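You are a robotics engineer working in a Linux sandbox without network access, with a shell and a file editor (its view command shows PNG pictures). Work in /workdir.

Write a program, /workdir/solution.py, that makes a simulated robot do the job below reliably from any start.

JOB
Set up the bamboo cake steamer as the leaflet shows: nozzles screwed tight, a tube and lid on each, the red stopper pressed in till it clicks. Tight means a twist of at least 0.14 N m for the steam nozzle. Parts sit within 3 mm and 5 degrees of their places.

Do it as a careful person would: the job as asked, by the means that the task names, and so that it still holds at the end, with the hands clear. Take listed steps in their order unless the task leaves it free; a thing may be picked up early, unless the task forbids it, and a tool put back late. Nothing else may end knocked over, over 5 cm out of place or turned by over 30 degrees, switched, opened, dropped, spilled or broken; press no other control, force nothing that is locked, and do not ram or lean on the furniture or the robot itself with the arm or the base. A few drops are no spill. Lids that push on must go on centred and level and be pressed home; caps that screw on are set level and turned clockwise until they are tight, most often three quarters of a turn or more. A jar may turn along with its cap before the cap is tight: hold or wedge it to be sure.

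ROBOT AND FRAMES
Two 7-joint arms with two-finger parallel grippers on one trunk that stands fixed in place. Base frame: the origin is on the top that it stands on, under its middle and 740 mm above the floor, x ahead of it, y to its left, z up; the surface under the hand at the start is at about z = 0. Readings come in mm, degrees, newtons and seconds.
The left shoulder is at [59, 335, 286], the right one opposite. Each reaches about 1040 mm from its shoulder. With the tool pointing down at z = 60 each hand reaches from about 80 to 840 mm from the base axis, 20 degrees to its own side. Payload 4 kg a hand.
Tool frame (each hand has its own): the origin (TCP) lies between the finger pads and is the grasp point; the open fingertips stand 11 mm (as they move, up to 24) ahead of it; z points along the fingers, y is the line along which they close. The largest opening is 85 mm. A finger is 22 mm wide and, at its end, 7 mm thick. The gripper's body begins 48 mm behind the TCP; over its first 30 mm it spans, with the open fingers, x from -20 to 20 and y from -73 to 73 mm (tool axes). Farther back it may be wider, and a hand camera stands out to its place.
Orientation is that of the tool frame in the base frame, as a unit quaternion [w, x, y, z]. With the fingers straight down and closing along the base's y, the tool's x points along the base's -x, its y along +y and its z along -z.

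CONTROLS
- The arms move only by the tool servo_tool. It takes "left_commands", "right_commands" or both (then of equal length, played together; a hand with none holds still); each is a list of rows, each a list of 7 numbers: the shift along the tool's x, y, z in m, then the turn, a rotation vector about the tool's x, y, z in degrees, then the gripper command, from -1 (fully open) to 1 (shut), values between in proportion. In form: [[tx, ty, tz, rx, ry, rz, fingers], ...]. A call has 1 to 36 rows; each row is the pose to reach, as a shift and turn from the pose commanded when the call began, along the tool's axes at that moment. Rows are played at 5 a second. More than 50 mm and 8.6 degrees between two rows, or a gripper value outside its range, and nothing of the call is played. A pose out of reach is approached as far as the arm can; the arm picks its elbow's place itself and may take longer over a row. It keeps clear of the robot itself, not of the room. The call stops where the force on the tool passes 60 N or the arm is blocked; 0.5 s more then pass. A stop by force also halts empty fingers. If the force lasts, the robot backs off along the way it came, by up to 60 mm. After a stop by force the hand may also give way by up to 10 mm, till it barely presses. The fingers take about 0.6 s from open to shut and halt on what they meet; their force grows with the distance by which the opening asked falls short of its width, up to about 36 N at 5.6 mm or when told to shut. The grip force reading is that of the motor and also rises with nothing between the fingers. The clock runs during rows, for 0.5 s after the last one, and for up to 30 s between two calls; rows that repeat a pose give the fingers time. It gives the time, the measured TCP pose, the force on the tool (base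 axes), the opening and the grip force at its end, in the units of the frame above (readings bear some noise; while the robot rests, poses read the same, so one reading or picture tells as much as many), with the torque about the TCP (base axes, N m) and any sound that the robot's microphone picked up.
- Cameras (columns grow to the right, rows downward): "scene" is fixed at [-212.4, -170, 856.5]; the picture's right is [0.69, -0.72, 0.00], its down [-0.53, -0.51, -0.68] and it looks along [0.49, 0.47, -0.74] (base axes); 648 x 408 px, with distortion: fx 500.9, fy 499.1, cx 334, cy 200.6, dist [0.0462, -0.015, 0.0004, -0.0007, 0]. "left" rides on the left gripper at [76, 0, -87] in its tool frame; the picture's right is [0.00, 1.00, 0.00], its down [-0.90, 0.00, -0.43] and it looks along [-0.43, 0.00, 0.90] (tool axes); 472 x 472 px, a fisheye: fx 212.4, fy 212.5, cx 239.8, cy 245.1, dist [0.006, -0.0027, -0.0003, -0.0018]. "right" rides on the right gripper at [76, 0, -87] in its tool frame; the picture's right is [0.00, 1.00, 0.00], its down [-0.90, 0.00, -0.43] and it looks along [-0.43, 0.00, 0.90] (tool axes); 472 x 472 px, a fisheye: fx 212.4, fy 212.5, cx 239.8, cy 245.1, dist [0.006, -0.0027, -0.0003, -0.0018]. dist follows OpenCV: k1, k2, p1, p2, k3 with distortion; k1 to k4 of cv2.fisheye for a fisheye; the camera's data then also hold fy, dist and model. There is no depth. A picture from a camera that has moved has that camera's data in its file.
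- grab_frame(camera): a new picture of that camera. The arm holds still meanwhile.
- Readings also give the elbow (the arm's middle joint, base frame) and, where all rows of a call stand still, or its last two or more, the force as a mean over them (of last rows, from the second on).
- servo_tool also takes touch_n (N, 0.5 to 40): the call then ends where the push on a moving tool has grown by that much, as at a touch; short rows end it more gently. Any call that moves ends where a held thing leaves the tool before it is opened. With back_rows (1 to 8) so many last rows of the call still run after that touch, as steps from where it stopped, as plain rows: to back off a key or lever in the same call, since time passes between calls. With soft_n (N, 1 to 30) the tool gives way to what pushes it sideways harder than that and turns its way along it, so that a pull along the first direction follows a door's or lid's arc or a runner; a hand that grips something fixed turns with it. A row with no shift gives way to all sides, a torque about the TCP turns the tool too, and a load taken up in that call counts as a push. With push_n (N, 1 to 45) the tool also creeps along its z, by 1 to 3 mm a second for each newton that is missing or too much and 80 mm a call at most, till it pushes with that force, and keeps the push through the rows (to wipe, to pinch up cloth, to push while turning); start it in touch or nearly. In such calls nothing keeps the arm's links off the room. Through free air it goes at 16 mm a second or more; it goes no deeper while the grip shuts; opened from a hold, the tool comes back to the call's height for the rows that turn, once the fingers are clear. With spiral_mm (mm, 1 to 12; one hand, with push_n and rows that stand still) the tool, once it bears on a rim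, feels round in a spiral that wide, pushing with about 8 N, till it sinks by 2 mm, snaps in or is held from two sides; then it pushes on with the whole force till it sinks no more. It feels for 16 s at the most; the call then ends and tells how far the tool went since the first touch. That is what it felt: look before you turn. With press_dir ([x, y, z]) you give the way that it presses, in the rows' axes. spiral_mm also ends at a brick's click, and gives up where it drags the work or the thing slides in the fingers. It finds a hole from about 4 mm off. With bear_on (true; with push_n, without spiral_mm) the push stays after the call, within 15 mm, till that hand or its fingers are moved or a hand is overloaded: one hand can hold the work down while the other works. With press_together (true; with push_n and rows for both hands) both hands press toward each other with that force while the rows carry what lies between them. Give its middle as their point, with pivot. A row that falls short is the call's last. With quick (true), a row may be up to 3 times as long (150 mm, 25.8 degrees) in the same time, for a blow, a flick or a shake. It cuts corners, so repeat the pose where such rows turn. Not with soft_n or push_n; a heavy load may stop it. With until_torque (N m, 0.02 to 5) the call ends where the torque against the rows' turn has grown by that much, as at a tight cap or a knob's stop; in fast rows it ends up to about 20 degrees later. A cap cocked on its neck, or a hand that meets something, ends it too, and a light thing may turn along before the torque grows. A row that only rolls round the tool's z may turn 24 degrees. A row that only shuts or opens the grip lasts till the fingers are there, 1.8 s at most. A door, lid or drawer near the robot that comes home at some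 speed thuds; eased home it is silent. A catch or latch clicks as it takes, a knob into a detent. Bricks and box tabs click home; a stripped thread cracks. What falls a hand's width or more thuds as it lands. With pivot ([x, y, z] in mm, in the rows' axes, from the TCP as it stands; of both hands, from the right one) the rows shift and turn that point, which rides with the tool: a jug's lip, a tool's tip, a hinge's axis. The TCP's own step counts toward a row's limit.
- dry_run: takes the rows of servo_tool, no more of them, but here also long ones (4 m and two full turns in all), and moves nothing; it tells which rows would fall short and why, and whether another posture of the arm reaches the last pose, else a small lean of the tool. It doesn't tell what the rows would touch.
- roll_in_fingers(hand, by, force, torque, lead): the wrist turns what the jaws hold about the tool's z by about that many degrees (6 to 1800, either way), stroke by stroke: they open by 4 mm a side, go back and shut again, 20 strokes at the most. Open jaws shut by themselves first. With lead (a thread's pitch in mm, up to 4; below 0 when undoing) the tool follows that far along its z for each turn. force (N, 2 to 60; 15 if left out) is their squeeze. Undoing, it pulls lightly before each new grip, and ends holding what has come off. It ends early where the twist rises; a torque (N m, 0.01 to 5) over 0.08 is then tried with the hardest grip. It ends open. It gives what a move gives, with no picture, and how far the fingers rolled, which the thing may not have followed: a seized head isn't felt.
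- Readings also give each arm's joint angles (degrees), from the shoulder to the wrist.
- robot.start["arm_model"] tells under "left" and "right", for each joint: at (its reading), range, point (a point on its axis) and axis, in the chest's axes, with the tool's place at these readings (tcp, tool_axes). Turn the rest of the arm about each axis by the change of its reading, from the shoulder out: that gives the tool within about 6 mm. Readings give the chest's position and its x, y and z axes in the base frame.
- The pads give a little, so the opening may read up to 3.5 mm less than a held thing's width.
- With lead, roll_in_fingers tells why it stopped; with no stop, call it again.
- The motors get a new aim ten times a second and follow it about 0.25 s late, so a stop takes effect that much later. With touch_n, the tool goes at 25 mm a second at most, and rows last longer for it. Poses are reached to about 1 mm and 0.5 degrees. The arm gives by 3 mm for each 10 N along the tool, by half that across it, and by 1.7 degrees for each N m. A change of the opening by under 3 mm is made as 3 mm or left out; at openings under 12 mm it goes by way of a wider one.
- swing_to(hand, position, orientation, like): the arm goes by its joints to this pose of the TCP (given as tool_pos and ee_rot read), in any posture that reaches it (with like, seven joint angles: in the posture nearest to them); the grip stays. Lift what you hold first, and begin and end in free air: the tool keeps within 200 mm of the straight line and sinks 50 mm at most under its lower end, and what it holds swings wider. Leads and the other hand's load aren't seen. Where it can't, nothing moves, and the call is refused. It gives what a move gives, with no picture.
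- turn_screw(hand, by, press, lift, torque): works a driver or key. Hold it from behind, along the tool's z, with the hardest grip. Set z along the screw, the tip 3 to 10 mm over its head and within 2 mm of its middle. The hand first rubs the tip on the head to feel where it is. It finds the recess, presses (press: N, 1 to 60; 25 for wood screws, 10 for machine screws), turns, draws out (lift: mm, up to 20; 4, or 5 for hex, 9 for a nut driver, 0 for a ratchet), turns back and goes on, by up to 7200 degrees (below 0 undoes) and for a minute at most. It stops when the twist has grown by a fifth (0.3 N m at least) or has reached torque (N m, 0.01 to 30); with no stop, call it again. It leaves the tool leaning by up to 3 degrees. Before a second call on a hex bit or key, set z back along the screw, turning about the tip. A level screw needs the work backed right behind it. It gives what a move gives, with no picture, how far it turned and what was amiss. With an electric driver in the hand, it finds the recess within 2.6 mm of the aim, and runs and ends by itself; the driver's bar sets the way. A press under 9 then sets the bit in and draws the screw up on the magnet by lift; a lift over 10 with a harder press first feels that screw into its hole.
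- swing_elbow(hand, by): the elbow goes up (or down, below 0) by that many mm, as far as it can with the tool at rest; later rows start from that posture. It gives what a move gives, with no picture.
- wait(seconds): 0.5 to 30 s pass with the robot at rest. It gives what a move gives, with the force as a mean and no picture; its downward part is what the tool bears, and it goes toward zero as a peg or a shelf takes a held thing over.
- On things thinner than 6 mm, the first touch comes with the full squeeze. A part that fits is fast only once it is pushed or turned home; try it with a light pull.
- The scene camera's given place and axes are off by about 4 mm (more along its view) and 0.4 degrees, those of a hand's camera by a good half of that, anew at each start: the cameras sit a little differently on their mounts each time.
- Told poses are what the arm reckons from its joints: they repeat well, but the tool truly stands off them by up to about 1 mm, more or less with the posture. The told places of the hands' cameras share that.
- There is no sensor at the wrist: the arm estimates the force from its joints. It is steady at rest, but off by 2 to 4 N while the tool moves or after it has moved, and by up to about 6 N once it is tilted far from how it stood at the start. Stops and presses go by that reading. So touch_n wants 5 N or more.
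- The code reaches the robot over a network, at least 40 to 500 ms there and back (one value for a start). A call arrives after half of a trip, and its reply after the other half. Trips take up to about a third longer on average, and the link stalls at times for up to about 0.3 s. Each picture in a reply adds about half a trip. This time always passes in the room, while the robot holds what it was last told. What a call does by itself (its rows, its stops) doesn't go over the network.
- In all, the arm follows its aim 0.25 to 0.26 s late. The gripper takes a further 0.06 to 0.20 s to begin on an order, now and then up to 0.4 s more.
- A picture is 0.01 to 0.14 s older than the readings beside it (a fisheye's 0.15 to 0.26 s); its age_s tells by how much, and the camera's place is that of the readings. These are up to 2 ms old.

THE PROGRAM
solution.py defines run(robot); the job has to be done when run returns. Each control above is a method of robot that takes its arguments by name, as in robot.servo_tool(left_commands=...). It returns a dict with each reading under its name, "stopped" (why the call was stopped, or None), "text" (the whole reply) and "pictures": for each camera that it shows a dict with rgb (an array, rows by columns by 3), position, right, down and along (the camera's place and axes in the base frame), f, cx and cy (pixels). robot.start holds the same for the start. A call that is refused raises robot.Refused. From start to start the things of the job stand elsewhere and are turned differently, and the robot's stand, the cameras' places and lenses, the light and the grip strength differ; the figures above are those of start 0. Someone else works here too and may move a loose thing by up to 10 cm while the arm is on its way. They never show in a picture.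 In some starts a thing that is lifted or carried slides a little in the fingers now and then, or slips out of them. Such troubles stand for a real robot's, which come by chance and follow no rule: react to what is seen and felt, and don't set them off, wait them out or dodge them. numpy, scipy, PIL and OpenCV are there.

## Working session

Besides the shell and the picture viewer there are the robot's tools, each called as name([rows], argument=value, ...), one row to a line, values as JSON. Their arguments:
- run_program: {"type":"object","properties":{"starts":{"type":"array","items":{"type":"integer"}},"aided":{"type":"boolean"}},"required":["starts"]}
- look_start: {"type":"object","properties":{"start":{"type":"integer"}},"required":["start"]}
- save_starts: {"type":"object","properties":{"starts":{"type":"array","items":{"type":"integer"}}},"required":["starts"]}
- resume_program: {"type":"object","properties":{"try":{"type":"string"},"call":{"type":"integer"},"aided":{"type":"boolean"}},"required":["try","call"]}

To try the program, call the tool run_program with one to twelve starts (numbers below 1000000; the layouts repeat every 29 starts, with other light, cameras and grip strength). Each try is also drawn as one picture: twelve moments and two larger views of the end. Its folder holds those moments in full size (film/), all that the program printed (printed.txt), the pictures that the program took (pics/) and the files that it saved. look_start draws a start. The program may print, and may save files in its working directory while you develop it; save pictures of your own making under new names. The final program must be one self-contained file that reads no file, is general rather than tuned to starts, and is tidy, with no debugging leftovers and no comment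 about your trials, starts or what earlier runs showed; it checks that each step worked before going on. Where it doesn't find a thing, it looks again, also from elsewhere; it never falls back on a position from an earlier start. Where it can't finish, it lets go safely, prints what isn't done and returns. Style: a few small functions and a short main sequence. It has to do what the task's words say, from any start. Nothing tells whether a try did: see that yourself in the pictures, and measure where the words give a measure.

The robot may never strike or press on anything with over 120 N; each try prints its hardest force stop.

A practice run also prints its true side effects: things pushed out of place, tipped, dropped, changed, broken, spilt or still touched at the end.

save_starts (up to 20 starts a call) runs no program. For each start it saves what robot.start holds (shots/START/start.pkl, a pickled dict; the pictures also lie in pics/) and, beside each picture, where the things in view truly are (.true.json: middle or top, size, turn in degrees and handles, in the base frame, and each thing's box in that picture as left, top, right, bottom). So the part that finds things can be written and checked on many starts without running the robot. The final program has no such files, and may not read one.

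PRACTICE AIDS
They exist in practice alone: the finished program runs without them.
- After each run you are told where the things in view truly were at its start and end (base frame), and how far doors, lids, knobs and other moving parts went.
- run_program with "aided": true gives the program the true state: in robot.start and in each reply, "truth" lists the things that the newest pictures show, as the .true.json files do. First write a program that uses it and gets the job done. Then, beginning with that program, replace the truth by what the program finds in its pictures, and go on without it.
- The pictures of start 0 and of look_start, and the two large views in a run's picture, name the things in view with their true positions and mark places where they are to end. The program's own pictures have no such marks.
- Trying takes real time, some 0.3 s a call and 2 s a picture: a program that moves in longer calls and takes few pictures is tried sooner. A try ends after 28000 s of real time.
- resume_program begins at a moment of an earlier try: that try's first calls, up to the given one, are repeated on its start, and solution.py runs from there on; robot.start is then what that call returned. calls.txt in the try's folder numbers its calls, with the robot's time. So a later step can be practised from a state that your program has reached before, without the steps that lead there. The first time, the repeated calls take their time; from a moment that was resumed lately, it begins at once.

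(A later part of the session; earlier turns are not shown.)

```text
  #348 894.5 l servo_t left_=1 [410.4 335.8 200.2 -30.   -0.1] F[ 0.7 -0.9  1.2] Tz0.04 o38.4 J[ -5  14  -4 113   1  54  30]  
  #349 895.6 l servo_t left_=2 [409.8 335.8 260.3 -30.   -0. ] F[-0.8  0.9  0.1] Tz0.07 o38.4 J[ -5   9  -4 106   1  65  30]  
  #351 pic left
  #352 898.9 l servo_t left_=5 [410.5 335.7 260.7 -44.7   0. ] F[-0.1  1.  -0.4] Tz0.00 o64.4 J[ -6   9  -6 106   1  66  45]  
  #354 pic left
  #355 902.3 l servo_t left_=5 [429.2 255.5 260.  -60.    0.2] F[0.6 1.4 0.4] Tz0.08 o64.4 J[  2  13 -12 101   3  66  45]  
  #357 pic left
  #358 905.8 l servo_t left_=5 [446.5 175.2 261.1 -60.4  -0.3] F[-0.4  2.   0.2] Tz-0.03 o64.4 J[ 11  18 -14  94   5  68  34]  
  #360 pic left
  #361 912.1 l servo_t left_=20 [366.1 525.6 300.1  30.9  -0. ] F[ 1.5 -0.6  0.5] Tz0.03 o64.4 J[-20   8  15  99  -3  73   5]  
  #362 913.2 l servo_t left_=2 [362.8 542.  300.   34.9  -0. ] F[ 0.6 -0.4 -1. ] Tz0.12 o64.4 J[-21   9  16  98  -3  73   3]  
calls 362 real 1062

start 34: the program ran to its end; ended at 703 s after 259 calls; force stops 0; side effects: none; picture: runs/013_start34/film.png
truly, at the start (base frame, mm): steam chest middle [450.0, 155.0, 48.0], turned 82.0 degrees; bamboo tube middle [233.0, 621.0, 40.0], turned -144.0 degrees; tube lid middle [247.0, -158.0, 17.0], turned -9.0 degrees; bamboo tube middle [165.0, 288.0, 40.0], turned 57.0 degrees; tube lid middle [278.0, 288.0, 17.0], turned -61.0 degrees; bamboo tube middle [273.0, 56.0, 40.0], turned 148.0 degrees; tube lid middle [197.0, 423.0, 17.0], turned 155.0 degrees; steam nozzle middle [458.0, 507.0, 14.0], turned -165.0 degrees; steam nozzle middle [151.0, 200.0, 14.0], turned 47.0 degrees; steam nozzle middle [48.0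, 172.0, 14.0], turned 100.0 degrees; filler stopper middle [278.0, 209.0, 15.0], turned 179.0 degrees; grated palm sugar jar middle [710.0, 620.0, 55.0], turned -96.0 degrees; coarse rice flour box middle [730.0, 750.0, 80.0], turned -82.0 degrees
truly, at the end (base frame, mm): steam chest middle [450.0, 155.0, 48.0], turned 82.0 degrees; bamboo tube middle [457.0, 206.0, 126.0], turned 96.0 degrees; tube lid middle [435.0, 45.0, 175.0], turned 36.0 degrees; bamboo tube middle [446.0, 125.0, 126.0], turned 12.0 degrees; tube lid middle [447.0, 125.0, 175.0], turned -107.0 degrees; bamboo tube middle [435.0, 45.0, 126.0], turned 178.0 degrees; tube lid middle [458.0, 206.0, 175.0], turned 170.0 degrees; steam nozzle middle [457.0, 207.0, 95.0], turned 142.0 degrees; steam nozzle middle [446.0, 125.0, 95.0], turned -71.0 degrees; steam nozzle middle [435.0, 44.0, 95.0], turned 43.0 degrees; filler stopper middle [467.0, 280.0, 98.0], turned -166.0 degrees; grated palm sugar jar middle [710.0, 620.0, 55.0], turned -96.0 degrees
.1] F[0.8 0.3 1.6] Tz0.14 o38.4 J[ 17  14  20 136  -9  31  -5]  
  #235 pic left
    find_parts: [('lid', 321, 325)] cpu 0.0
    sight lid at [321.2 324.5  17. ] score 0.95 q 0.89 -> [-0.4 -0.5  0. ] (0.0, 3) true [320.0, 325.0, 17.0] tilt 0 z [0.0, 34.0]
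  #236 673.0 l servo_t left_=3 touch=9 [320.8 325.1  41.6  15.1  -0.2] F[ 1.1 -1.7  1.2] Tz0.21 o38.4 J[  8  28   9 141 -18  13   3]  
  #237 674.4 l servo_t left_=1 [320.6 325.2  41.5  14.9  -0.2] F[ 1.  -1.1  1. ] Tz0.19 o16.7 J[  7  28   8 141 -19  12   4]  
  #238 678.2 l servo_t left_=16 [427.  235.6 230.1 -45.2   0.1] F[-0.2 -0.5 -0.3] Tz0.24 o16.7 J[ 19  14   6 105  -2  61  33]  
  #240 pic left
    sight tube at [457.5 205.1 127. ] score 0.97 q 1.00 -> [ 0.6 -0.4  0. ] (0.0, 18) true [457.0, 206.0, 126.0] tilt 0 z [86.0, 166.0]
    slide: slid 2.0 values [2.  5.3] q 0.73 held [ -0.2  -0.  -41.5] 0 model [426.8 235.8 205.5] true [426.0, 236.0, 206.0] tilt 1 z [188.0, 223.0] cpu 0.0
  #241 680.6 l servo_t left_=2 [458.1 204.8 214.9 -45.    0. ] F[ 1.1 -1.   0.3] Tz0.18 o16.7 J[ 23  20   8 100  -3  60  31]  
  #242 681.4 l servo_t left_=1 [458.2 204.9 215.3 -45.   -0. ] F[ 1.1 -0.7  0.7] Tz0.19 o16.7 J[ 23  20   8 100  -3  60  31]  
  #243 683.1 l servo_t left_=1 touch=7 [459.  204.5 200.1 -45.   -0. ] F[ 0.2 -0.8  0.5] Tz0.10 o16.7 J[ 23  21   8 101  -3  58  31] TOUCH 
    insert: True cpu 0.1
  #244 684.4 l servo_t left_=1 [458.7 204.4 199.9 -44.7   0.2] F[ 1.3 -0.3  1.1] Tz0.09 o38.4 J[ 23  21   8 101  -3  58  31]  
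  #245 685.6 l servo_t left_=2 [458.8 203.9 260.8 -44.7   0.2] F[ 0.9 -1.5  0.9] Tz-0.04 o38.4 J[23 18  8 94 -2 68 30]  
  #247 pic left
  #248 688.5 l servo_t left_=5 [458.  205.1 260.1 -60.3   0.1] F[ 1.9 -2.1 -0.6] Tz0.07 o63.8 J[21 17  4 95 -1 68 44]  
  #250 pic left
  #251 691.5 l servo_t left_=5 [446.7 123.  260.3 -75.2  -0. ] F[ 0.   0.9 -0.7] Tz0.04 o63.8 J[27 20 -1 91  1 69 47]  
  #253 pic left
  #254 694.5 l servo_t left_=5 [437.3  41.8 260.3 -89.8   0.2] F[ 0.8 -0.9 -1. ] Tz0.03 o63.8 J[33 25 -6 83  3 72 50]  
  #256 pic left
  #257 700.4 l servo_t left_=20 [379.4 442.8 294.8   9.1   0. ] F[-0.4 -0.4  0.2] Tz0.04 o64.2 J[  1   5  23 104  -2  72  14]  
  #258 702.4 l servo_t left_=7 [364.2 542.  300.6  34.8  -0.2] F[ 0.2 -0.1 -0.3] Tz0.05 o63.8 J[-6 10 35 98 -6 73  7]  
  #259 703.3 l swing_e by=100 [364.2 541.8 300.7  34.7  -0.2] F[ 0.2  0.  -0.3] Tz0.05 o64.2 J[-6 10 35 98 -6 73  7]  {'left hand out of reach, approached as far as the arm can': 'row 1'}
calls 259 real 861

start 35: the program ran to its end; ended at 441 s after 119 calls; force stops 0; side effects: none; picture: runs/013_start35/film.png
truly, at the start (base frame, mm): steam chest middle [430.0, 75.0, 48.0], turned -95.0 degrees; bamboo tube middle [201.0, 394.0, 40.0], turned -96.0 degrees; tube lid middle [76.0, -240.0, 17.0], turned -48.0 degrees; bamboo tube middle [277.0, 254.0, 40.0], turned 31.0 degrees; tube lid middle [219.0, -159.0, 17.0], turned 76.0 degrees; bamboo tube middle [250.0, -85.0, 40.0], turned -79.0 degrees; tube lid middle [126.0, -79.0, 17.0], turned -156.0 degrees; steam nozzle middle [270.0, 443.0, 14.0], turned 180.0 degrees; steam nozzle middle [445.0, -230.0, 14.0], turned 48.0 degrees; steam nozzle middle [230.0, 102.0, 14.0], turned 70.0 degrees;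 filler stopper middle [114.0, 212.0, 15.0], turned 13.0 degrees; leaflet middle [673.0, 24.0, 133.0], turned -87.0 degrees
truly, at the end (base frame, mm): steam chest middle [430.0, 75.0, 48.0], turned -95.0 degrees; bamboo tube middle [201.0, 394.0, 40.0], turned -96.0 degrees; tube lid middle [76.0, -240.0, 17.0], turned -48.0 degrees; bamboo tube middle [277.0, 254.0, 40.0], turned 31.0 degrees; tube lid middle [219.0, -159.0, 17.0], turned 76.0 degrees; bamboo tube middle [250.0, -85.0, 40.0], turned -79.0 degrees; tube lid middle [126.0, -79.0, 17.0], turned -156.0 degrees; steam nozzle middle [433.0, 105.0, 95.0], turned 95.0 degrees; steam nozzle middle [443.0, -171.0, 17.0], turned -102.0 degrees; steam nozzle middle [425.0, 24.0, 95.0], turned 46.0 degrees; filler stopper middle [418.0, -50.0, 98.0], turned 3.0 degrees; coarse rice flour box middle [730.0, 550.0, 80.0], turned -82.0 degrees; kopitiam cup middle [697.0, -482.0, 33.0], turned -60.0 degrees; grated palm sugar jar middle [710.0, 420.0, 55.0], turned -96.0 degrees
38 34  4 95  5 59 37]  
  #103 315.4 l servo_t left_=1 touch=7 [434.2 102.7 118.5 -75.1  10.1] F[0.9 0.5 2.6] Tz0.06 o28.9 J[39 35  5 96  4 57 38] TOUCH 
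    insert: True cpu 0.2
  #104 316.9 l servo_t left_=1 [435.1 102.2 118.3 -75.1  10.1] F[1.1 0.8 1.6] Tz-0.05 o50.4 J[39 35  5 96  4 57 38]  
  #105 318.0 l servo_t left_=1 [434.6 102.4 148.3 -75.1  10. ] F[0.8 0.8 0.9] Tz-0.07 o50.4 J[39 32  5 94  4 61 38]  
  #106 319.8 l servo_t left_=4 [433.7 105.2 148.2 -74.7  -0. ] F[0.2 0.4 1.6] Tz-0.05 o50.4 J[ 32  27   2 102  -1  50  45]  
  #107 321.9 l servo_t left_=1 touch=9 [433.4 104.7 117.4 -75.2   0.1] F[-0.2  1.2  1.3] Tz0.04 o50.4 J[ 32  30   2 104  -1  45  45]  
  #108 381.5 l roll_in by=720 force=20 torqu=0.25 lead=1.5 [433.4 105.9 114.6 -75.5   0.3] F[ 0.1 -0.1  1.5] Tz-0.09 o43.9 J[ 19  32 -17 103  12  47  34]  {'fingers rolled': 720.0, 'strokes': 6}
  #109 383.1 l servo_t left_=1 [433.3 105.9 114.7 -75.5   0.2] F[0.6 0.5 1.1] Tz0.01 o50.8 J[ 20  32 -16 104  12  46  33]  
  #110 384.2 l servo_t left_=1 [432.8 105.7 145.2 -75.5   0.2] F[0.6 0.4 1.2] Tz-0.08 o50.8 J[ 19  29 -17 102  11  50  34]  
  #111 386.1 l servo_t left_=5 [433.7 104.9 147.7 -60.1  -0.1] F[1.5 1.  2.1] Tz-0.09 o50.8 J[ 22  28 -13 102   8  50  21]  
  #112 388.2 l servo_t left_=1 touch=9 [433.4 105.3 118.  -60.1  -0. ] F[1.4 0.6 1.6] Tz0.11 o50.8 J[ 22  31 -13 104   9  46  21]  
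  #113 429.4 l roll_in by=720 force=20 torqu=0.25 lead=1.5 [433.2 105.4 116.9 -85.2   0.4] F[-0.6  0.4  1.8] Tz0.04 o44.5 J[ 17  33 -21 104  16  47  40] the twist at the wrist rose to the torque asked for {'fingers rolled': 375.0, 'strokes': 5}
  #114 430.5 l servo_t left_=1 [433.2 105.4 116.8 -85.2   0.4] F[-0.6  0.5  1.8] Tz0.04 o50.4 J[ 17  33 -21 104  16  47  40]  
  #115 431.8 l servo_t left_=2 [433.3 105.5 177.4 -85.2   0.4] F[1.1 0.4 0.8] Tz-0.06 o50.4 J[ 15  27 -23  99  13  56  42]  
  #117 pic left ODD steam nozzle [443.0, -171.0, 17.0] tilt 109
== nozzle seat 3 clock 433.2 real 593
fit nozzle 3 - no nozzle is found within reach
  #118 438.9 l servo_t left_=20 [377.3 441.  281.6   6.9   0.5] F[ 0.6 -0.1  0.7] Tz-0.07 o50.4 J[-16   6   4 105   0  69  13]  
  #119 441.2 l servo_t left_=7 [363.9 542.3 299.   35.2  -0. ] F[ 0.7 -0.4  0.9] Tz-0.05 o50.4 J[-25   9  13  98  -2  73   3]  
Not done: the nozzle on seat 3
Not done: the tube on seat 1
Not done: the tube on seat 2
Not done: the tube on seat 3
Not done: the lid on seat 1
Not done: the lid on seat 2
Not done: the lid on seat 3
calls 119 real 599

start 37: the program ran to its end; ended at 787 s after 324 calls; force stops 0; side effects: none; picture: runs/013_start37/film.png
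truly, at the start (base frame, mm): steam chest middle [323.0, 71.0, 48.0], turned -93.0 degrees; bamboo tube middle [468.0, 332.0, 40.0], turned 113.0 degrees; tube lid middle [284.0, -180.0, 17.0], turned 141.0 degrees; bamboo tube middle [113.0, -8.0, 40.0], turned -155.0 degrees; tube lid middle [194.0, -107.0, 17.0], turned 16.0 degrees; bamboo tube middle [363.0, -307.0, 40.0], turned -92.0 degrees; tube lid middle [151.0, 375.0, 17.0], turned -119.0 degrees; steam nozzle middle [191.0, 11.0, 14.0], turned -94.0 degrees; steam nozzle middle [152.0, -317.0, 14.0], turned -122.0 degrees; steam nozzle middle [91.0, -171.0, 14.0], turned -1.0 degrees; filler stopper middle [140.0, 116.0, 15.0], turned 67.0 degrees; leaflet middle [607.0, 27.0, 133.0], turned -96.0 degrees; grated palm sugar jar middle [660.0, 420.0, 55.0], turned -96.0 degrees
truly, at the end (base frame, mm): steam chest middle [323.0, 71.0, 48.0], turned -93.0 degrees; bamboo tube middle [328.0, 183.0, 126.0], turned 80.0 degrees; tube lid middle [322.0, 19.0, 175.0], turned 172.0 degrees; bamboo tube middle [325.0, 101.0, 126.0], turned 144.0 degrees; tube lid middle [325.0, 100.0, 175.0], turned 59.0 degrees; bamboo tube middle [321.0, 19.0, 126.0], turned -47.0 degrees; tube lid middle [329.0, 183.0, 175.0], turned -88.0 degrees; steam nozzle middle [328.0, 183.0, 95.0], turned -35.0 degrees; steam nozzle middle [321.0, 19.0, 95.0], turned 178.0 degrees; steam nozzle middle [325.0, 101.0, 95.0], turned 62.0 degrees; coarse rice flour box middle [680.0, 550.0, 80.0], turned -82.0 degrees; kopitiam cup middle [647.0, -482.0, 33.0], turned -60.0 degrees; grated palm sugar jar middle [660.0, 420.0, 55.0], turned -96.0 degrees
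 F[0.1 0.3 0. ] Tz0.06 o38.4 J[  71   57   -7   50   -4   70 -103]  
  #301 pic right
    find_parts: [('lid', 196, 326)] cpu 0.1
    sight lid at [196.1 326.   17. ] score 0.95 q 0.71 -> [-0.1 -0.4  0. ] (0.0, 0) true [195.0, 326.0, 17.0] tilt 0 z [0.0, 34.0]
  #302 761.3 r servo_t right=3 touch=9 [197.8 324.3  42.8 -30.    9.7] F[1.6 0.  1. ] Tz0.16 o38.4 J[  71   62   -7   53   -4   62 -102]  
  #303 762.6 r servo_t right=1 [197.8 324.2  43.  -29.9   9.7] F[ 1.3 -0.3 -0.2] Tz0.11 o16.8 J[  71   62   -7   54   -4   61 -102]  
  #304 764.8 r servo_t right=8 [299.2 212.5 232.2 -45.   10. ] F[ 0.8  1.1 -1.7] Tz0.01 o16.8 J[  59   40   -4   63   -7   74 -105]  
  #306 pic right
    sight tube at [328.5 182.6 127. ] score 0.95 q 1.00 -> [ 0.9 -0.4  0. ] (0.0, -16) true [328.0, 183.0, 126.0] tilt 0 z [86.0, 166.0]
    slide: slid 0.8 values [0.8 6. ] q 0.86 held [  5.    0.  -42.8] -10 model [297.2 214.3 206.1] true [297.0, 215.0, 206.0] tilt 0 z [189.0, 223.0] cpu 0.0
  #307 767.0 r servo_t right=2 [331.5 180.3 216.5 -45.   10. ] F[ 1.6 -0.2  0.1] Tz0.09 o16.8 J[  55   39   -4   68   -8   71 -100]  
  #308 767.8 r servo_t right=1 [331.  180.7 216.7 -45.   10.1] F[ 0.2 -0.3 -0.4] Tz0.02 o16.8 J[  55   39   -4   69   -8   70 -100]  
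  #309 769.4 r servo_t right=1 touch=7 [331.1 180.6 201.3 -45.   10. ] F[ 0.8 -0.2  0.1] Tz0.17 o16.8 J[  55   40   -4   69   -8   69 -100] TOUCH 
    insert: True cpu 0.1
  #310 770.6 r servo_t right=1 [331.1 180.5 201.2 -45.   10. ] F[ 0.8 -0.1 -0.6] Tz0.17 o38.4 J[  55   40   -4   69   -8   69 -100]  
  #311 771.6 r servo_t right=2 [331.  180.1 261.2 -45.   10.1] F[ 0.3  0.6 -1.9] Tz0.01 o38.4 J[  55   37   -4   63   -8   77 -101]  
  #313 pic right
  #314 774.4 r servo_t right=5 [330.  182.3 261.  -60.1  -0. ] F[ 0.9 -0.5  0.4] Tz-0.05 o63.7 J[  64   39    4   58   -2   83 -121]  
  #316 pic right
  #317 777.2 r servo_t right=5 [325.  100.  260.4 -60.1   0.1] F[ 0.2 -0.4 -0.5] Tz0.06 o63.7 J[  60   29    4   77   -2   74 -117]  
  #319 pic right
  #320 780.1 r servo_t right=5 [321.9  17.6 260.8 -60.1   0.1] F[ 1.4 -0.8 -0.2] Tz0.01 o63.7 J[  56   20    4   91   -2   69 -111]  
  #322 pic right
  #323 785.9 r servo_t right=19 [ 363.7 -542.8  301.   -34.9   -0.1] F[ 0.4  1.  -0.4] Tz-0.03 o63.7 J[-3 10 39 98 -7 74  8]  
  #324 786.7 r swing_e by=100 [ 363.8 -542.4  301.2  -34.9   -0.1] F[ 0.4  1.1 -0.4] Tz-0.02 o63.7 J[-3 10 39 98 -7 74  8]  {'right hand out of reach, approached as far as the arm can': 'row 1'}
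calls 324 real 928

start 38: the program ran to its end; ended at 790 s after 268 calls; force stops 0; side effects: none; picture: runs/013_start38/film.png
truly, at the start (base frame, mm): steam chest middle [361.0, -99.0, 48.0], turned -83.0 degrees; bamboo tube middle [237.0, 289.0, 40.0], turned -40.0 degrees; tube lid middle [419.0, -360.0, 17.0], turned 95.0 degrees; bamboo tube middle [419.0, 236.0, 40.0], turned 48.0 degrees; tube lid middle [186.0, 111.0, 17.0], turned -2.0 degrees; bamboo tube middle [306.0, -362.0, 40.0], turned 113.0 degrees; tube lid middle [442.0, 351.0, 17.0], turned 110.0 degrees; steam nozzle middle [236.0, 191.0, 14.0], turned 74.0 degrees; steam nozzle middle [224.0, -350.0, 14.0], turned 169.0 degrees; steam nozzle middle [110.0, 67.0, 14.0], turned 124.0 degrees; filler stopper middle [216.0, -28.0, 15.0], turned -121.0 degrees; leaflet middle [650.0, -165.0, 133.0], turned -80.0 degrees; grated palm sugar jar middle [710.0, 320.0, 55.0], turned -96.0 degrees
truly, at the end (base frame, mm): steam chest middle [361.0, -99.0, 48.0], turned -83.0 degrees; bamboo tube middle [347.0, 12.0, 126.0], turned -86.0 degrees; tube lid middle [369.0, -150.0, 175.0], turned 156.0 degrees; bamboo tube middle [358.0, -69.0, 126.0], turned 168.0 degrees; tube lid middle [358.0, -69.0, 175.0], turned -47.0 degrees; bamboo tube middle [368.0, -150.0, 126.0], turned 174.0 degrees; tube lid middle [347.0, 11.0, 175.0], turned 66.0 degrees; steam nozzle middle [347.0, 12.0, 95.0], turned 73.0 degrees; steam nozzle middle [368.0, -151.0, 95.0], turned -176.0 degrees; steam nozzle middle [357.0, -69.0, 95.0], turned 53.0 degrees; filler stopper middle [378.0, -224.0, 98.0], turned 179.0 degrees; kopitiam cup middle [697.0, -582.0, 33.0], turned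 -60.0 degrees; coarse rice flour box middle [730.0, 450.0, 80.0], turned -82.0 degrees
t_=3 touch=9 [441.  350.1  41.8 -74.9  -0. ] F[-0.3 -0.1  1.2] Tz0.12 o37.9 J[-10  35  -9 118  12  27  67]  
  #245 751.3 l servo_t left_=1 [441.  350.   42.  -74.9  -0. ] F[-0.4 -0.1  1.6] Tz0.12 o16.8 J[-10  35  -9 118  12  27  67]  
  #246 754.4 l servo_t left_=11 [ 370.7   52.   231.6 -120.    -0.2] F[ 1.  -1.  -0.4] Tz-0.01 o16.8 J[ 19  22 -32  97  12  64  66]  
  #247 756.3 l swing_e by=100 [ 370.5   51.9  231.6 -120.    -0.1] F[ 0.4  0.5 -0.9] Tz0.07 o16.8 J[ 33  20 -12  98   4  64  74]  {'left hand out of reach, approached as far as the arm can': 'row 1'}
  #249 pic left
    sight tube at [347.8  12.5 127. ] score 0.95 q 1.00 -> [-0.6 -1.8  0. ] (0.0, -15) true [346.0, 12.0, 126.0] tilt 0 z [86.0, 166.0]
    slide: slid 0.2 values [-0.2  7.6] q 0.67 held [  0.1   0.  -42. ] 0 model [370.5  52.  206.5] true [371.0, 53.0, 207.0] tilt 0 z [190.0, 224.0] cpu 0.0
  #250 759.9 l servo_t left_=3 [ 347.7   10.4  216.4 -120.    -0.3] F[ 0.3 -0.8  1. ] Tz0.03 o16.8 J[ 38  22 -13  97   5  61  67]  
  #251 761.0 l servo_t left_=1 [ 346.9   11.5  214.6 -120.     0.4] F[ 0.  -0.4  0.5] Tz0.10 o16.8 J[ 39  22 -13  97   6  62  66]  
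  #252 762.9 l servo_t left_=1 touch=7 [ 346.8   10.9  199.9 -120.    -0.1] F[-1.3 -0.9  1.2] Tz-0.05 o16.8 J[ 38  23 -13  99   6  59  67] TOUCH 
    insert: True cpu 0.1
  #253 764.6 l servo_t left_=1 [ 346.9   10.8  199.8 -120.    -0.2] F[-1.3 -1.   0.4] Tz-0.07 o38.4 J[ 38  23 -13  99   6  59  67]  
  #254 766.1 l servo_t left_=2 [ 347.3   10.6  260.5 -120.    -0.2] F[ 2.5 -1.4 -0.2] Tz-0.01 o38.4 J[ 38  20 -14  92   5  69  68]  
  #256 pic left
  #257 769.7 l servo_t left_=3 [ 347.2   10.6  260.1 -120.1   -0.2] F[ 2.1 -1.6 -0.3] Tz-0.02 o64.3 J[ 38  20 -14  92   5  69  68]  
  #259 pic left
  #260 773.7 l servo_t left_=5 [ 358.1  -70.5  260.5 -120.     0.4] F[ 0.1 -0.5 -0.5] Tz0.03 o64.3 J[ 45  29 -14  77   7  75  61]  
  #262 pic left
  #263 777.8 l servo_t left_=5 [ 367.5 -151.6  260.8 -120.     0.3] F[ 0.5 -0.4  0.1] Tz0.06 o64.3 J[ 51  39 -14  60   9  82  57]  
  #265 pic left
  #266 784.8 l servo_t left_=20 [364.2 334.1 287.  -17.9  -0. ] F[ 0.4 -1.   0.2] Tz-0.07 o64.3 J[ 14   1  15 110   0  70  20]  
  #267 788.1 l servo_t left_=12 [363.2 542.5 299.8  34.8   0.3] F[-0.8 -1.   0.8] Tz-0.03 o64.3 J[-8 10 33 98 -6 74  8]  
  #268 789.3 l swing_e by=100 [363.4 541.9 299.8  34.7   0.2] F[-1.  -1.   0.9] Tz-0.04 o64.3 J[-8 10 33 98 -6 74  7]  {'left hand out of reach, approached as far as the arm can': 'row 1'}
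calls 268 real 909

start 41: the program ran to its end; ended at 682 s after 262 calls; force stops 0; side effects: none; picture: runs/013_start41/film.png
truly, at the start (base frame, mm): steam chest middle [418.0, 164.0, 48.0], turned 85.0 degrees; bamboo tube middle [231.0, 398.0, 40.0], turned -7.0 degrees; tube lid middle [351.0, -273.0, 17.0], turned 28.0 degrees; bamboo tube middle [129.0, 435.0, 40.0], turned 70.0 degrees; tube lid middle [341.0, -81.0, 17.0], turned -81.0 degrees; bamboo tube middle [55.0, 149.0, 40.0], turned -149.0 degrees; tube lid middle [282.0, 474.0, 17.0], turned 63.0 degrees; steam nozzle middle [221.0, 165.0, 14.0], turned 46.0 degrees; steam nozzle middle [259.0, 88.0, 14.0], turned -43.0 degrees; steam nozzle middle [160.0, 274.0, 14.0], turned 99.0 degrees; filler stopper middle [454.0, -172.0, 15.0], turned -3.0 degrees; leaflet middle [662.0, 219.0, 133.0], turned -92.0 degrees
truly, at the end (base frame, mm): steam chest middle [417.0, 164.0, 48.0], turned 85.0 degrees; bamboo tube middle [415.0, 134.0, 126.0], turned -81.0 degrees; tube lid middle [407.0, 53.0, 175.0], turned 59.0 degrees; bamboo tube middle [421.0, 216.0, 126.0], turned -45.0 degrees; tube lid middle [414.0, 134.0, 175.0], turned -35.0 degrees; bamboo tube middle [408.0, 53.0, 126.0], turned 171.0 degrees; tube lid middle [421.0, 215.0, 175.0], turned 6.0 degrees; steam nozzle middle [415.0, 134.0, 95.0], turned 34.0 degrees; steam nozzle middle [408.0, 52.0, 95.0], turned -24.0 degrees; steam nozzle middle [422.0, 216.0, 95.0], turned 87.0 degrees; filler stopper middle [428.0, 289.0, 98.0], turned 44.0 degrees; grated palm sugar jar middle [710.0, 520.0, 55.0], turned -96.0 degrees; coarse rice flour box middle [730.0, 650.0, 80.0], turned -82.0 degrees
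[280.5 474.2  17. ] lean 0.0 left held lean 0 pose [280.5 474.2  41.5  15.    0. ] cpu 0.2
  #237 649.6 l servo_t left_=13 [281.6 474.1 114.7  15.1  -0.1] F[ 0.9 -1.4  1.5] Tz-0.08 o38.0 J[-21  14  14 135  -7  31  26]  
  #239 pic left
    find_parts: [('lid', 281, 474)] cpu 0.1
    sight lid at [280.9 474.3  17. ] score 0.97 q 0.95 -> [-0.3  0.1  0. ] (0.0, 0) true [282.0, 474.0, 17.0] tilt 0 z [0.0, 34.0]
  #240 654.7 l servo_t left_=3 touch=9 [280.7 474.5  41.2  15.1  -0.1] F[-0.5 -0.8  2.1] Tz0.04 o38.0 J[-28  28   6 140 -14  12  33]  
  #241 655.8 l servo_t left_=1 [280.8 474.4  41.1  15.1  -0.2] F[-0.4 -0.6  1.5] Tz0.05 o16.8 J[-29  28   6 140 -14  12  33]  
  #242 659.1 l servo_t left_=13 [390.  247.2 230.7 -45.2  -0.1] F[0.3 0.5 2.1] Tz-0.03 o16.8 J[  7  10  -8 111   1  59  30]  
  #244 pic left
    sight tube at [421.1 215.9 127. ] score 0.96 q 0.93 -> [-0.6 -0.3  0. ] (0.0, 48) true [421.0, 216.0, 126.0] tilt 0 z [86.0, 166.0]
    slide: slid 1.2 values [1.2 4.6] q 0.77 held [ -0.4   0.  -41.1] 0 model [389.6 247.8 206.4] true [390.0, 247.0, 206.0] tilt 0 z [189.0, 223.0] cpu 0.0
  #245 661.3 l servo_t left_=2 [420.5 215.3 215.4 -45.1   0.1] F[-0.9  0.9  0.9] Tz-0.11 o16.8 J[ 11  16  -8 106   3  58  25]  
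  #246 662.1 l servo_t left_=1 [420.8 215.1 214.4 -45.1   0.1] F[0.2 1.4 0.3] Tz-0.12 o16.8 J[ 11  16  -8 106   3  58  25]  
  #247 663.6 l servo_t left_=1 touch=7 [420.5 215.7 199.2 -45.1   0.1] F[-0.8 -0.5  0.8] Tz0.02 o16.8 J[ 11  17  -8 108   3  55  25] TOUCH 
    insert: True cpu 0.2
  #248 664.8 l servo_t left_=1 [420.4 215.7 199.2 -45.1   0.1] F[-1.  -0.5  0.4] Tz0.02 o38.0 J[ 11  17  -8 108   3  55  25]  
  #249 666.0 l servo_t left_=2 [420.5 215.3 259.6 -45.   -0.1] F[ 0.6 -0.1 -0.1] Tz-0.07 o38.0 J[ 10  13  -9 101   2  66  25]  
  #251 pic left
  #252 669.2 l servo_t left_=5 [420.4 216.  260.6 -59.7  -0.1] F[-1.5 -1.2  0.3] Tz-0.02 o64.0 J[  8  13 -11 101   3  66  40]  
  #254 pic left
  #255 672.0 l servo_t left_=5 [413.9 133.5 260.1 -75.2   0.1] F[-0.9  2.8  0.3] Tz-0.06 o64.0 J[ 16  17 -16  96   5  67  41]  
  #257 pic left
  #258 674.9 l servo_t left_=5 [406.9  51.6 260.2 -75.    0.1] F[0.5 0.6 0.9] Tz0.09 o64.0 J[ 26  22 -18  89   7  70  30]  
  #260 pic left
  #261 681.5 l servo_t left_=20 [365.5 508.7 299.7  28.1  -0.1] F[-0.2 -2.2  1.1] Tz-0.11 o64.0 J[-15   7  17 100  -2  73   5]  
  #262 682.4 l servo_t left_=2 [363.3 543.1 300.5  35.2  -0. ] F[-2.5 -0.3  1.3] Tz-0.02 o64.0 J[-19   9  20  98  -4  73   4]  
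calls 262 real 859

start 45: the program ran to its end; ended at 720 s after 246 calls; force stops 0; side effects: none; picture: runs/013_start45/film.png
truly, at the start (base frame, mm): steam chest middle [437.0, 21.0, 48.0], turned -113.0 degrees; bamboo tube middle [127.0, 244.0, 40.0], turned -107.0 degrees; tube lid middle [56.0, -160.0, 17.0], turned 110.0 degrees; bamboo tube middle [260.0, 352.0, 40.0], turned 69.0 degrees; tube lid middle [242.0, -189.0, 17.0], turned 71.0 degrees; bamboo tube middle [364.0, -339.0, 40.0], turned -57.0 degrees; tube lid middle [126.0, -127.0, 17.0], turned 177.0 degrees; steam nozzle middle [229.0, -95.0, 14.0], turned -98.0 degrees; steam nozzle middle [222.0, -371.0, 14.0], turned -44.0 degrees; steam nozzle middle [164.0, 81.0, 14.0], turned -108.0 degrees; filler stopper middle [248.0, 84.0, 15.0], turned 121.0 degrees; kopitiam cup middle [697.0, -582.0, 33.0], turned -60.0 degrees; leaflet middle [694.0, -27.0, 133.0], turned -89.0 degrees
truly, at the end (base frame, mm): steam chest middle [437.0, 21.0, 48.0], turned -113.0 degrees; bamboo tube middle [449.0, 49.0, 126.0], turned -137.0 degrees; tube lid middle [450.0, 48.0, 175.0], turned -175.0 degrees; bamboo tube middle [481.0, 124.0, 126.0], turned -20.0 degrees; tube lid middle [417.0, -28.0, 175.0], turned 101.0 degrees; bamboo tube middle [417.0, -27.0, 126.0], turned -12.0 degrees; tube lid middle [482.0, 123.0, 175.0], turned -138.0 degrees; steam nozzle middle [449.0, 49.0, 95.0], turned -125.0 degrees; steam nozzle middle [417.0, -27.0, 95.0], turned -13.0 degrees; steam nozzle middle [481.0, 124.0, 95.0], turned -77.0 degrees; filler stopper middle [388.0, -95.0, 98.0], turned 76.0 degrees; kopitiam cup middle [697.0, -582.0, 33.0], turned -60.0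 degrees; coarse rice flour box middle [730.0, 450.0, 80.0], turned -82.0 degrees
_=2 [449.7  48.5 260.2 -75.3  -0.1] F[ 0.4  0.1 -1.7] Tz-0.10 o38.5 J[32 26 -6 82  3 72 37]  
  #221 pic left
== lid seat 3 clock 679.0 real 848
    choose: lid [ 125.6 -128.6   17. ] lean 0.0 left held lean 0 pose [ 125.6 -128.6   41.5  240.    -0. ] cpu 0.4
  #222 683.9 l servo_t left_=13 [ 126.5 -129.8  117.  -119.9   -0.1] F[-0.2  0.1 -0.3] Tz0.03 o38.5 J[ 69  35 -19  98  14  49  26]  
  #224 pic left
    find_parts: [('lid', 126, -127)] cpu 0.1
    sight lid at [ 126.5 -127.4   17. ] score 0.96 q 0.92 -> [-0.3 -0.2  0. ] (0.0, 0) true [126.0, -127.0, 17.0] tilt 0 z [0.0, 34.0]
  #225 690.3 l servo_t left_=3 touch=9 [ 125.5 -128.6   41.  -119.9   -0.2] F[0.  0.  0.1] Tz0.05 o38.5 J[ 71  42 -16 102  17  37  23]  
  #226 691.8 l servo_t left_=1 [ 125.5 -128.6   40.9 -119.9   -0.2] F[ 0.  -0.1  0.3] Tz0.06 o16.8 J[ 71  42 -16 102  17  37  23]  
  #227 695.5 l servo_t left_=15 [471.7 165.3 229.7 -75.    0.2] F[ 0.1 -0.3  0. ] Tz0.02 o16.8 J[17 23 -7 93  3 65 50]  
  #229 pic left
    sight tube at [481.8 122.8 127. ] score 0.99 q 1.00 -> [ 0.2 -0.3  0. ] (0.0, -46) true [481.0, 124.0, 126.0] tilt 0 z [86.0, 166.0]
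    slide: slid 1.6 values [1.6 4.1] q 0.78 held [ -1.3   0.  -40.9] 0 model [470.9 166.3 206. ] true [471.0, 167.0, 206.0] tilt 0 z [189.0, 223.0] cpu 0.0
  #230 698.4 l servo_t left_=2 [482.  121.  215.5 -75.    0.2] F[ 0.2 -0.3  0. ] Tz0.00 o16.8 J[22 27 -6 89  3 64 46]  
  #231 699.4 l servo_t left_=1 [482.6 121.6 213.7 -75.    0.2] F[ 1.4 -0.1  0.4] Tz0.08 o16.8 J[22 27 -6 89  3 64 46]  
  #232 701.1 l servo_t left_=1 touch=7 [481.9 121.3 199.  -75.   -0.3] F[-0.3  0.3  1.4] Tz-0.02 o16.8 J[22 28 -6 91  3 61 46] TOUCH 
    insert: True cpu 0.1
  #233 702.6 l servo_t left_=1 [482.  121.3 198.8 -75.1  -0.5] F[ 1.1 -0.4  0.3] Tz0.09 o38.1 J[22 28 -6 91  3 61 47]  
  #234 703.7 l servo_t left_=2 [481.6 121.  259.5 -75.1  -0.2] F[-0.3  0.7  0.4] Tz-0.03 o38.1 J[22 24 -7 85  3 71 46]  
  #236 pic left
  #237 706.8 l servo_t left_=3 [481.8 122.4 260.5 -74.6  -0.2] F[ 0.4 -0.7  0.7] Tz-0.10 o64.4 J[22 24 -7 84  3 71 46]  
  #239 pic left
  #240 710.2 l servo_t left_=5 [450.1  46.5 260.6 -75.    0.3] F[0.1 0.7 0.7] Tz-0.05 o64.0 J[31 26 -8 81  4 73 36]  
  #242 pic left
  #243 713.7 l servo_t left_=5 [417.3 -27.4 260.4 -74.9  -0.2] F[ 0.5 -0.2 -0.9] Tz-0.05 o64.0 J[39 29 -9 77  5 74 26]  
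  #245 pic left
  #246 719.9 l servo_t left_=19 [363.8 542.2 301.3  35.   -0.1] F[ 0.4 -0.2 -0.8] Tz-0.10 o64.0 J[-11  10  29  98  -4  74   6]  
calls 246 real 887

start 50: the program ran to its end; ended at 429 s after 130 calls; force stops 0; side effects: none; picture: runs/013_start50/film.png
truly, at the start (base frame, mm): steam chest middle [369.0, -53.0, 48.0], turned -90.0 degrees; bamboo tube middle [355.0, 310.0, 40.0], turned -137.0 degrees; tube lid middle [359.0, -366.0, 17.0], turned 152.0 degrees; bamboo tube middle [298.0, 244.0, 40.0], turned -178.0 degrees; tube lid middle [246.0, -307.0, 17.0], turned -73.0 degrees; bamboo tube middle [204.0, -191.0, 40.0], turned -86.0 degrees; tube lid middle [174.0, -102.0, 17.0], turned -153.0 degrees; steam nozzle middle [200.0, 79.0, 14.0], turned 49.0 degrees; steam nozzle middle [105.0, 21.0, 14.0], turned -122.0 degrees; steam nozzle middle [108.0, 191.0, 14.0], turned -129.0 degrees; filler stopper middle [418.0, -294.0, 15.0], turned 12.0 degrees; leaflet middle [589.0, 12.0, 133.0], turned -82.0 degrees
truly, at the end (base frame, mm): steam chest middle [369.0, -53.0, 48.0], turned -90.0 degrees; bamboo tube middle [355.0, 310.0, 40.0], turned -137.0 degrees; tube lid middle [359.0, -366.0, 17.0], turned 152.0 degrees; bamboo tube middle [298.0, 244.0, 40.0], turned -178.0 degrees; tube lid middle [246.0, -307.0, 17.0], turned -73.0 degrees; bamboo tube middle [204.0, -191.0, 40.0], turned -86.0 degrees; tube lid middle [174.0, -102.0, 17.0], turned -153.0 degrees; steam nozzle middle [369.0, -23.0, 95.0], turned 53.0 degrees; steam nozzle middle [369.0, -105.0, 95.0], turned 164.0 degrees; steam nozzle middle [186.0, 159.0, 17.0], turned -31.0 degrees; filler stopper middle [369.0, -179.0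, 98.0], turned 42.0 degrees; kopitiam cup middle [697.0, -582.0, 33.0], turned -60.0 degrees; coarse rice flour box middle [730.0, 450.0, 80.0], turned -82.0 degrees
2 l servo_t left_=20 [362.9 410.3 277.3   4.9   0.1] F[ 2.3 -3.   0.4] Tz0.21 o50.4 J[  0   3  16 110  -1  68  12]  
  #116 401.2 l servo_t left_=6 [364.  541.3 300.2  35.   -0.1] F[ 2.9  0.3 -1.9] Tz0.16 o50.4 J[-12  10  27  98  -4  73   5]  
  #117 406.0 r servo_t right=20 [152.8  64.1 154.8 -42.9  -0.4] F[ 1.3 -3.4 -0.9] Tz0.03 o50.8 J[  75   24   -2  107    2   49 -121]  
  #118 408.0 r servo_t right=5 [107.3 191.2 115.4 -59.7   0.5] F[ 0.4 -0.8 -0.6] Tz0.09 o50.8 J[  86   39    2   87   -2   54 -143]  
  #120 pic right
    find_parts: [('nozzle', 109, 190), ('tube', 296, 241)] cpu 0.1
    sight nozzle at [109.1 189.6  13.5] score 0.94 q 0.94 -> [-0.3 -0.4  0. ] (0.0, 21) true [108.0, 191.0, 14.0] tilt 0 z [0.0, 27.0]
  #121 414.1 r servo_t right=3 touch=9 [108.7 188.5  31.  -60.3  -0. ] F[-0.4  0.1  0.3] Tz0.25 o50.8 J[  86   47    3   90   -3   43 -142]  
  #122 415.1 r servo_t right=1 [108.6 188.5  31.5 -60.3  -0.3] F[ 0.6 -0.5 -0.2] Tz0.12 o28.3 J[  86   47    3   90   -3   43 -143]  
  #123 417.0 r servo_t right=10 [229.7 136.7 123.2 -51.8   0.4] F[0.2 1.5 0. ] Tz0.07 o0.0 J[  70   36    1   92   -1   52 -121] stopped in row 6 (right hand): the held thing left the tool; the commanded pose is now the measured one 
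fit nozzle 3 - the nozzle is not in the fingers
  #124 418.5 r servo_t right=1 [229.9 136.8 123.1 -52.    0.2] F[0.1 0.9 0.2] Tz0.07 o60.5 J[  70   36    1   92   -1   52 -121]  
  #125 419.9 r servo_t right=3 [230.  136.  260.  -52.    0.2] F[-0.1 -0.2 -1.1] Tz0.05 o60.5 J[  71   27    1   79   -1   73 -121]  
  #127 pic right ODD steam nozzle [186.0, 159.0, 17.0] tilt 113
    find_parts: [('tube', 298, 242), ('tube', 355, 307), ('nozzle', 190, 158, 109.0, 20.0), ('lid', 175, -102)] cpu 0.3
== nozzle seat 3 clock 421.1 real 576
fit nozzle 3 - no nozzle is found within reach
  #128 426.8 r servo_t right=20 [ 357.1 -508.6  298.4  -37.1    0.2] F[ 1.2  2.2 -0.8] Tz-0.13 o60.5 J[ 10   8  47 102  -6  73   1]  
  #129 427.9 r servo_t right=2 [ 363.9 -541.7  300.1  -35.2    0.1] F[ 0.3 -0.1 -1.1] Tz-0.01 o60.5 J[ 4 11 48 98 -8 74 10]  
  #130 429.0 r swing_e by=100 [ 364.  -541.4  300.2  -35.2   -0.1] F[ 0.4  0.1 -1.3] Tz-0.02 o60.5 J[ 4 11 48 98 -8 74 10]  {'right hand out of reach, approached as far as the arm can': 'row 1'}
Not done: the nozzle on seat 3
Not done: the tube on seat 1
Not done: the tube on seat 2
Not done: the tube on seat 3
Not done: the lid on seat 1
Not done: the lid on seat 2
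Not done: the lid on seat 3
calls 130 real 581

start 54: the program ran to its end; ended at 139 s after 68 calls; force stops 0; side effects: putu nozzle1 is still touched; picture: runs/013_start54/film.png
truly, at the start (base frame, mm): steam chest middle [293.0, 536.0, 48.0], turned -117.0 degrees; bamboo tube middle [286.0, 35.0, 40.0], turned -177.0 degrees; tube lid middle [538.0, 471.0, 17.0], turned -132.0 degrees; bamboo tube middle [108.0, 78.0, 40.0], turned -47.0 degrees; tube lid middle [404.0, 352.0, 17.0], turned -64.0 degrees; bamboo tube middle [589.0, 422.0, 40.0], turned 95.0 degrees; tube lid middle [87.0, 190.0, 17.0], turned -166.0 degrees; steam nozzle middle [334.0, 141.0, 14.0], turned -159.0 degrees; steam nozzle middle [423.0, 195.0, 14.0], turned -66.0 degrees; steam nozzle middle [213.0, 197.0, 14.0], turned -4.0 degrees; filler stopper middle [459.0, 442.0, 15.0], turned -36.0 degrees
truly, at the end (base frame, mm): steam chest middle [293.0, 536.0, 48.0], turned -117.0 degrees; bamboo tube middle [286.0, 35.0, 40.0], turned -177.0 degrees; tube lid middle [538.0, 471.0, 17.0], turned -132.0 degrees; bamboo tube middle [108.0, 78.0, 40.0], turned -47.0 degrees; tube lid middle [404.0, 352.0, 17.0], turned -64.0 degrees; bamboo tube middle [589.0, 422.0, 40.0], turned 95.0 degrees; tube lid middle [87.0, 190.0, 17.0], turned -166.0 degrees; steam nozzle middle [171.0, 574.0, 14.0], turned -56.0 degrees; steam nozzle middle [271.0, 489.0, 129.0], turned -6.0 degrees; steam nozzle middle [213.0, 197.0, 14.0], turned -4.0 degrees; filler stopper middle [236.0, 423.0, 98.0], turned -82.0 degrees; leaflet middle [-6.0, 603.0, 133.0], turned 44.0 degrees
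J[-46  16  24 135 -12  31 -69]  
fit nozzle 1 - it needs a new grip
  #53 110.5 l servo_t left_=1 [ 170.4  574.7  110.3 -210.3   -0.1] F[ 1.5  0.2 -0.3] Tz-0.06 o60.4 J[-46  16  24 135 -12  31 -70]  
  #54 112.4 l servo_t left_=4 [ 169.5  574.1  260.3 -210.3   -0.1] F[ 1.4  0.8 -1. ] Tz-0.11 o60.4 J[-38  -3  27 119   2  64 -86]  
  #56 pic left
    find_parts: [('nozzle', 173, 573), ('lid', 404, 354)] cpu 0.1
== nozzle seat 1 clock 113.7 real 148
    choose: nozzle [423.4 195.3  13.5] lean 0.0 left held lean 0 pose [423.4 195.3  31.   60.    0. ] cpu 0.3
  #57 119.7 l servo_t left_=19 [424.8 195.7 116.1  60.1  -0.1] F[2.2 1.1 0.4] Tz0.00 o50.4 J[ 10  27 -13 113   9  41 -89]  
  #59 pic left
    find_parts: [('lid', 405, 351), ('nozzle', 424, 195)] cpu 0.1
    sight nozzle at [424.5 195.2  13.5] score 0.94 q 0.94 -> [0.1 1.1 0. ] (0.0, 21) true [423.0, 195.0, 14.0] tilt 0 z [0.0, 27.0]
  #60 126.3 l servo_t left_=3 touch=9 [424.2 196.4  30.6  60.1  -0.1] F[1.2 1.6 2.3] Tz0.03 o50.4 J[ 14  37  -9 117  12  26 -92]  
  #61 127.9 l servo_t left_=1 [424.9 196.5  31.1  60.1  -0.1] F[1.1 2.3 1.3] Tz-0.04 o29.2 J[ 14  37  -9 117  12  26 -92]  
  #62 131.4 l servo_t left_=13 [ 292.6  451.2  145.1 -240.1   -0.1] F[ 1.9 -1.4 -0.6] Tz-0.11 o29.2 J[-21   9   7 132  -2  39 -90]  
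  #64 pic left
    sight stud at [270.  489.3  87. ] score 0.99 q 0.98 -> [ 0. -0.  0.] (0.0, 22) 
    slide: slid 1.8 values [-1.8 11.1] q 0.83 held [ -0.4   0.  -31.1] 0 model [293.1 450.8 128.3] true [294.0, 449.0, 128.0] tilt 0 z [115.0, 142.0] cpu 0.0
  #65 134.7 l servo_t left_=2 [ 269.7  489.9  130.8 -239.8    0. ] F[ 1.4 -0.3 -0.3] Tz-0.02 o29.2 J[-29  12  10 134  -3  35 -79]  
  #66 135.7 l servo_t left_=1 [ 269.5  489.7  130.1 -239.7    0.1] F[2.  0.1 0.6] Tz-0.04 o29.2 J[-29  11  10 134  -4  34 -78]  
  #67 137.2 l servo_t left_=1 touch=7 [ 269.8  488.3  124.7 -239.7    0.1] F[1.7 1.1 1.1] Tz-0.02 o29.2 J[-29  12  10 135  -4  33 -78] TOUCH 
  #68 138.3 l servo_t left_=1 [ 270.7  490.6  146.7 -240.3   -0. ] F[ 0.   0.  -2.3] Tz-0.06 o29.2 J[-28   9  11 132  -3  39 -79]  
    insert: False cpu 0.2
fit nozzle 1 - there is no free place to stand the nozzle
stand_back - there is no free place to stand the nozzle
Not done: the nozzle on seat 1
Not done: the nozzle on seat 2
Not done: the nozzle on seat 3
Not done: the tube on seat 1
Not done: the tube on seat 2
Not done: the tube on seat 3
Not done: the lid on seat 1
Not done: the lid on seat 2
Not done: the lid on seat 3
calls 68 real 185

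start 56: the program ran to its end; ended at 684 s after 237 calls; force stops 0; side effects: none; picture: runs/013_start56/film.png
truly, at the start (base frame, mm): steam chest middle [388.0, 12.0, 48.0], turned -90.0 degrees; bamboo tube middle [236.0, 334.0, 40.0], turned -95.0 degrees; tube lid middle [240.0, -203.0, 17.0], turned -43.0 degrees; bamboo tube middle [439.0, 274.0, 40.0], turned 139.0 degrees; tube lid middle [298.0, -394.0, 17.0], turned -175.0 degrees; bamboo tube middle [406.0, -352.0, 40.0], turned -141.0 degrees; tube lid middle [102.0, -14.0, 17.0], turned 55.0 degrees; steam nozzle middle [248.0, 270.0, 14.0], turned 95.0 degrees; steam nozzle middle [160.0, -150.0, 14.0], turned -123.0 degrees; steam nozzle middle [345.0, 254.0, 14.0], turned 16.0 degrees; filler stopper middle [194.0, 29.0, 15.0], turned -32.0 degrees; leaflet middle [641.0, 75.0, 133.0], turned -79.0 degrees
truly, at the end (base frame, mm): steam chest middle [388.0, 12.0, 48.0], turned -90.0 degrees; bamboo tube middle [387.0, 124.0, 126.0], turned 146.0 degrees; tube lid middle [388.0, 41.0, 175.0], turned -13.0 degrees; bamboo tube middle [388.0, 42.0, 126.0], turned 124.0 degrees; tube lid middle [387.0, -40.0, 175.0], turned -71.0 degrees; bamboo tube middle [387.0, -40.0, 126.0], turned -80.0 degrees; tube lid middle [102.0, -14.0, 17.0], turned 55.0 degrees; steam nozzle middle [387.0, 124.0, 95.0], turned 37.0 degrees; steam nozzle middle [388.0, -40.0, 95.0], turned -92.0 degrees; filler stopper middle [388.0, -114.0, 98.0], turned -77.0 degrees; kopitiam cup middle [697.0, -532.0, 33.0], turned -60.0 degrees; coarse rice flour box middle [730.0, 500.0, 80.0], turned -82.0 degrees
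3.4   17. ] lean 0.0 left held lean 0 pose [ 239.5 -203.4   41.5  330.     0. ] cpu 0.4
  #219 652.0 r servo_t right=17 [ 364.7 -542.5  301.6  -34.7   -0.1] F[-0.7  0.4 -0.4] Tz0.07 o38.0 J[ 2 11 45 98 -8 74 10]  
  #220 652.9 r swing_e by=100 [ 364.8 -542.   301.7  -34.6   -0.1] F[-0.6  0.5 -0.4] Tz0.07 o38.0 J[ 2 11 45 98 -8 74 10]  {'right hand out of reach, approached as far as the arm can': 'row 1'}
  #221 658.3 l servo_t left_=20 [ 257.2 -100.6  148.5  -29.5   -0.1] F[-0.9  0.2 -0.8] Tz-0.08 o38.4 J[ 48  35 -27  94  18  56 -52]  
  #222 659.8 l servo_t left_=4 [ 238.7 -204.2  114.6  -30.2    0.1] F[-1.1 -0.9  0.2] Tz0.21 o38.4 J[ 58  48 -25  76  21  62 -56]  
  #224 pic left
    find_parts: [] cpu 0.1
    sight lid at [ 239.5 -203.4   17. ] score 0.66 q 0.91 -> [ 0.4 -0.3  0. ] (0.0, 0) true [240.0, -203.0, 17.0] tilt 0 z [0.0, 34.0]
  #225 665.1 l servo_t left_=3 touch=9 [ 240.2 -203.9   41.1  -30.3    0.1] F[-1.   0.8  0.3] Tz0.13 o38.4 J[ 59  53 -23  80  23  52 -58]  
  #226 667.2 l servo_t left_=1 [ 239.4 -204.5   40.9  -30.3    0.1] F[-0.3  0.   0.7] Tz0.13 o16.4 J[ 59  53 -23  79  23  52 -58]  
  #227 669.9 l servo_t left_=10 [341.1  43.1 230.4   0.2   0.2] F[-0.9 -0.7 -0.4] Tz0.02 o16.4 J[ 29  19 -22 100   8  63 -54]  
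  #229 pic left
    sight tube at [387.5  42.2 127. ] score 0.99 q 1.00 -> [ 0.6 -1.1  0. ] (0.0, -18) true [388.0, 42.0, 126.0] tilt 0 z [86.0, 166.0]
    slide: slid 0.2 values [0.2 5.4] q 0.84 held [  0.1   0.  -40.9] 0 model [341.   42.7 206.4] true [341.0, 43.0, 206.0] tilt 1 z [189.0, 224.0] cpu 0.0
  #230 672.6 l servo_t left_=3 [388.2  40.6 214.9   0.2  -0.5] F[-2.1 -0.4  0.1] Tz0.14 o16.4 J[ 27  24 -20  96   9  61 -50]  
  #231 673.5 l servo_t left_=1 [387.8  41.1 213.9   0.2  -0. ] F[-1.5  1.1  0.6] Tz0.10 o16.4 J[ 27  24 -20  96   9  62 -50]  
  #232 675.2 l servo_t left_=1 touch=7 [388.1  41.3 199.5  -0.3  -0. ] F[-1.1  0.8  1. ] Tz0.06 o16.4 J[ 27  25 -20  97  10  59 -50] TOUCH 
    insert: True cpu 0.2
  #233 676.5 l servo_t left_=1 [387.9  41.6 199.5  -0.5   0.5] F[-0.2  0.6 -1. ] Tz0.00 o38.0 J[ 27  25 -20  97  10  60 -50]  
  #234 677.7 l servo_t left_=2 [387.7  41.7 259.5  -0.3   0.1] F[-0.4  0.  -0.8] Tz-0.14 o38.0 J[ 27  22 -20  90   8  70 -48]  
  #236 pic left
== lid seat 3 clock 678.9 real 853
fit lid 3 - no lid is found within reach
  #237 683.7 l servo_t left_=17 [361.7 542.3 299.8  35.    0.2] F[ 0.1 -0.6  0.5] Tz0.24 o38.0 J[-25   9  13  98  -2  73   3]  
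Not done: the lid on seat 3
calls 237 real 856
```

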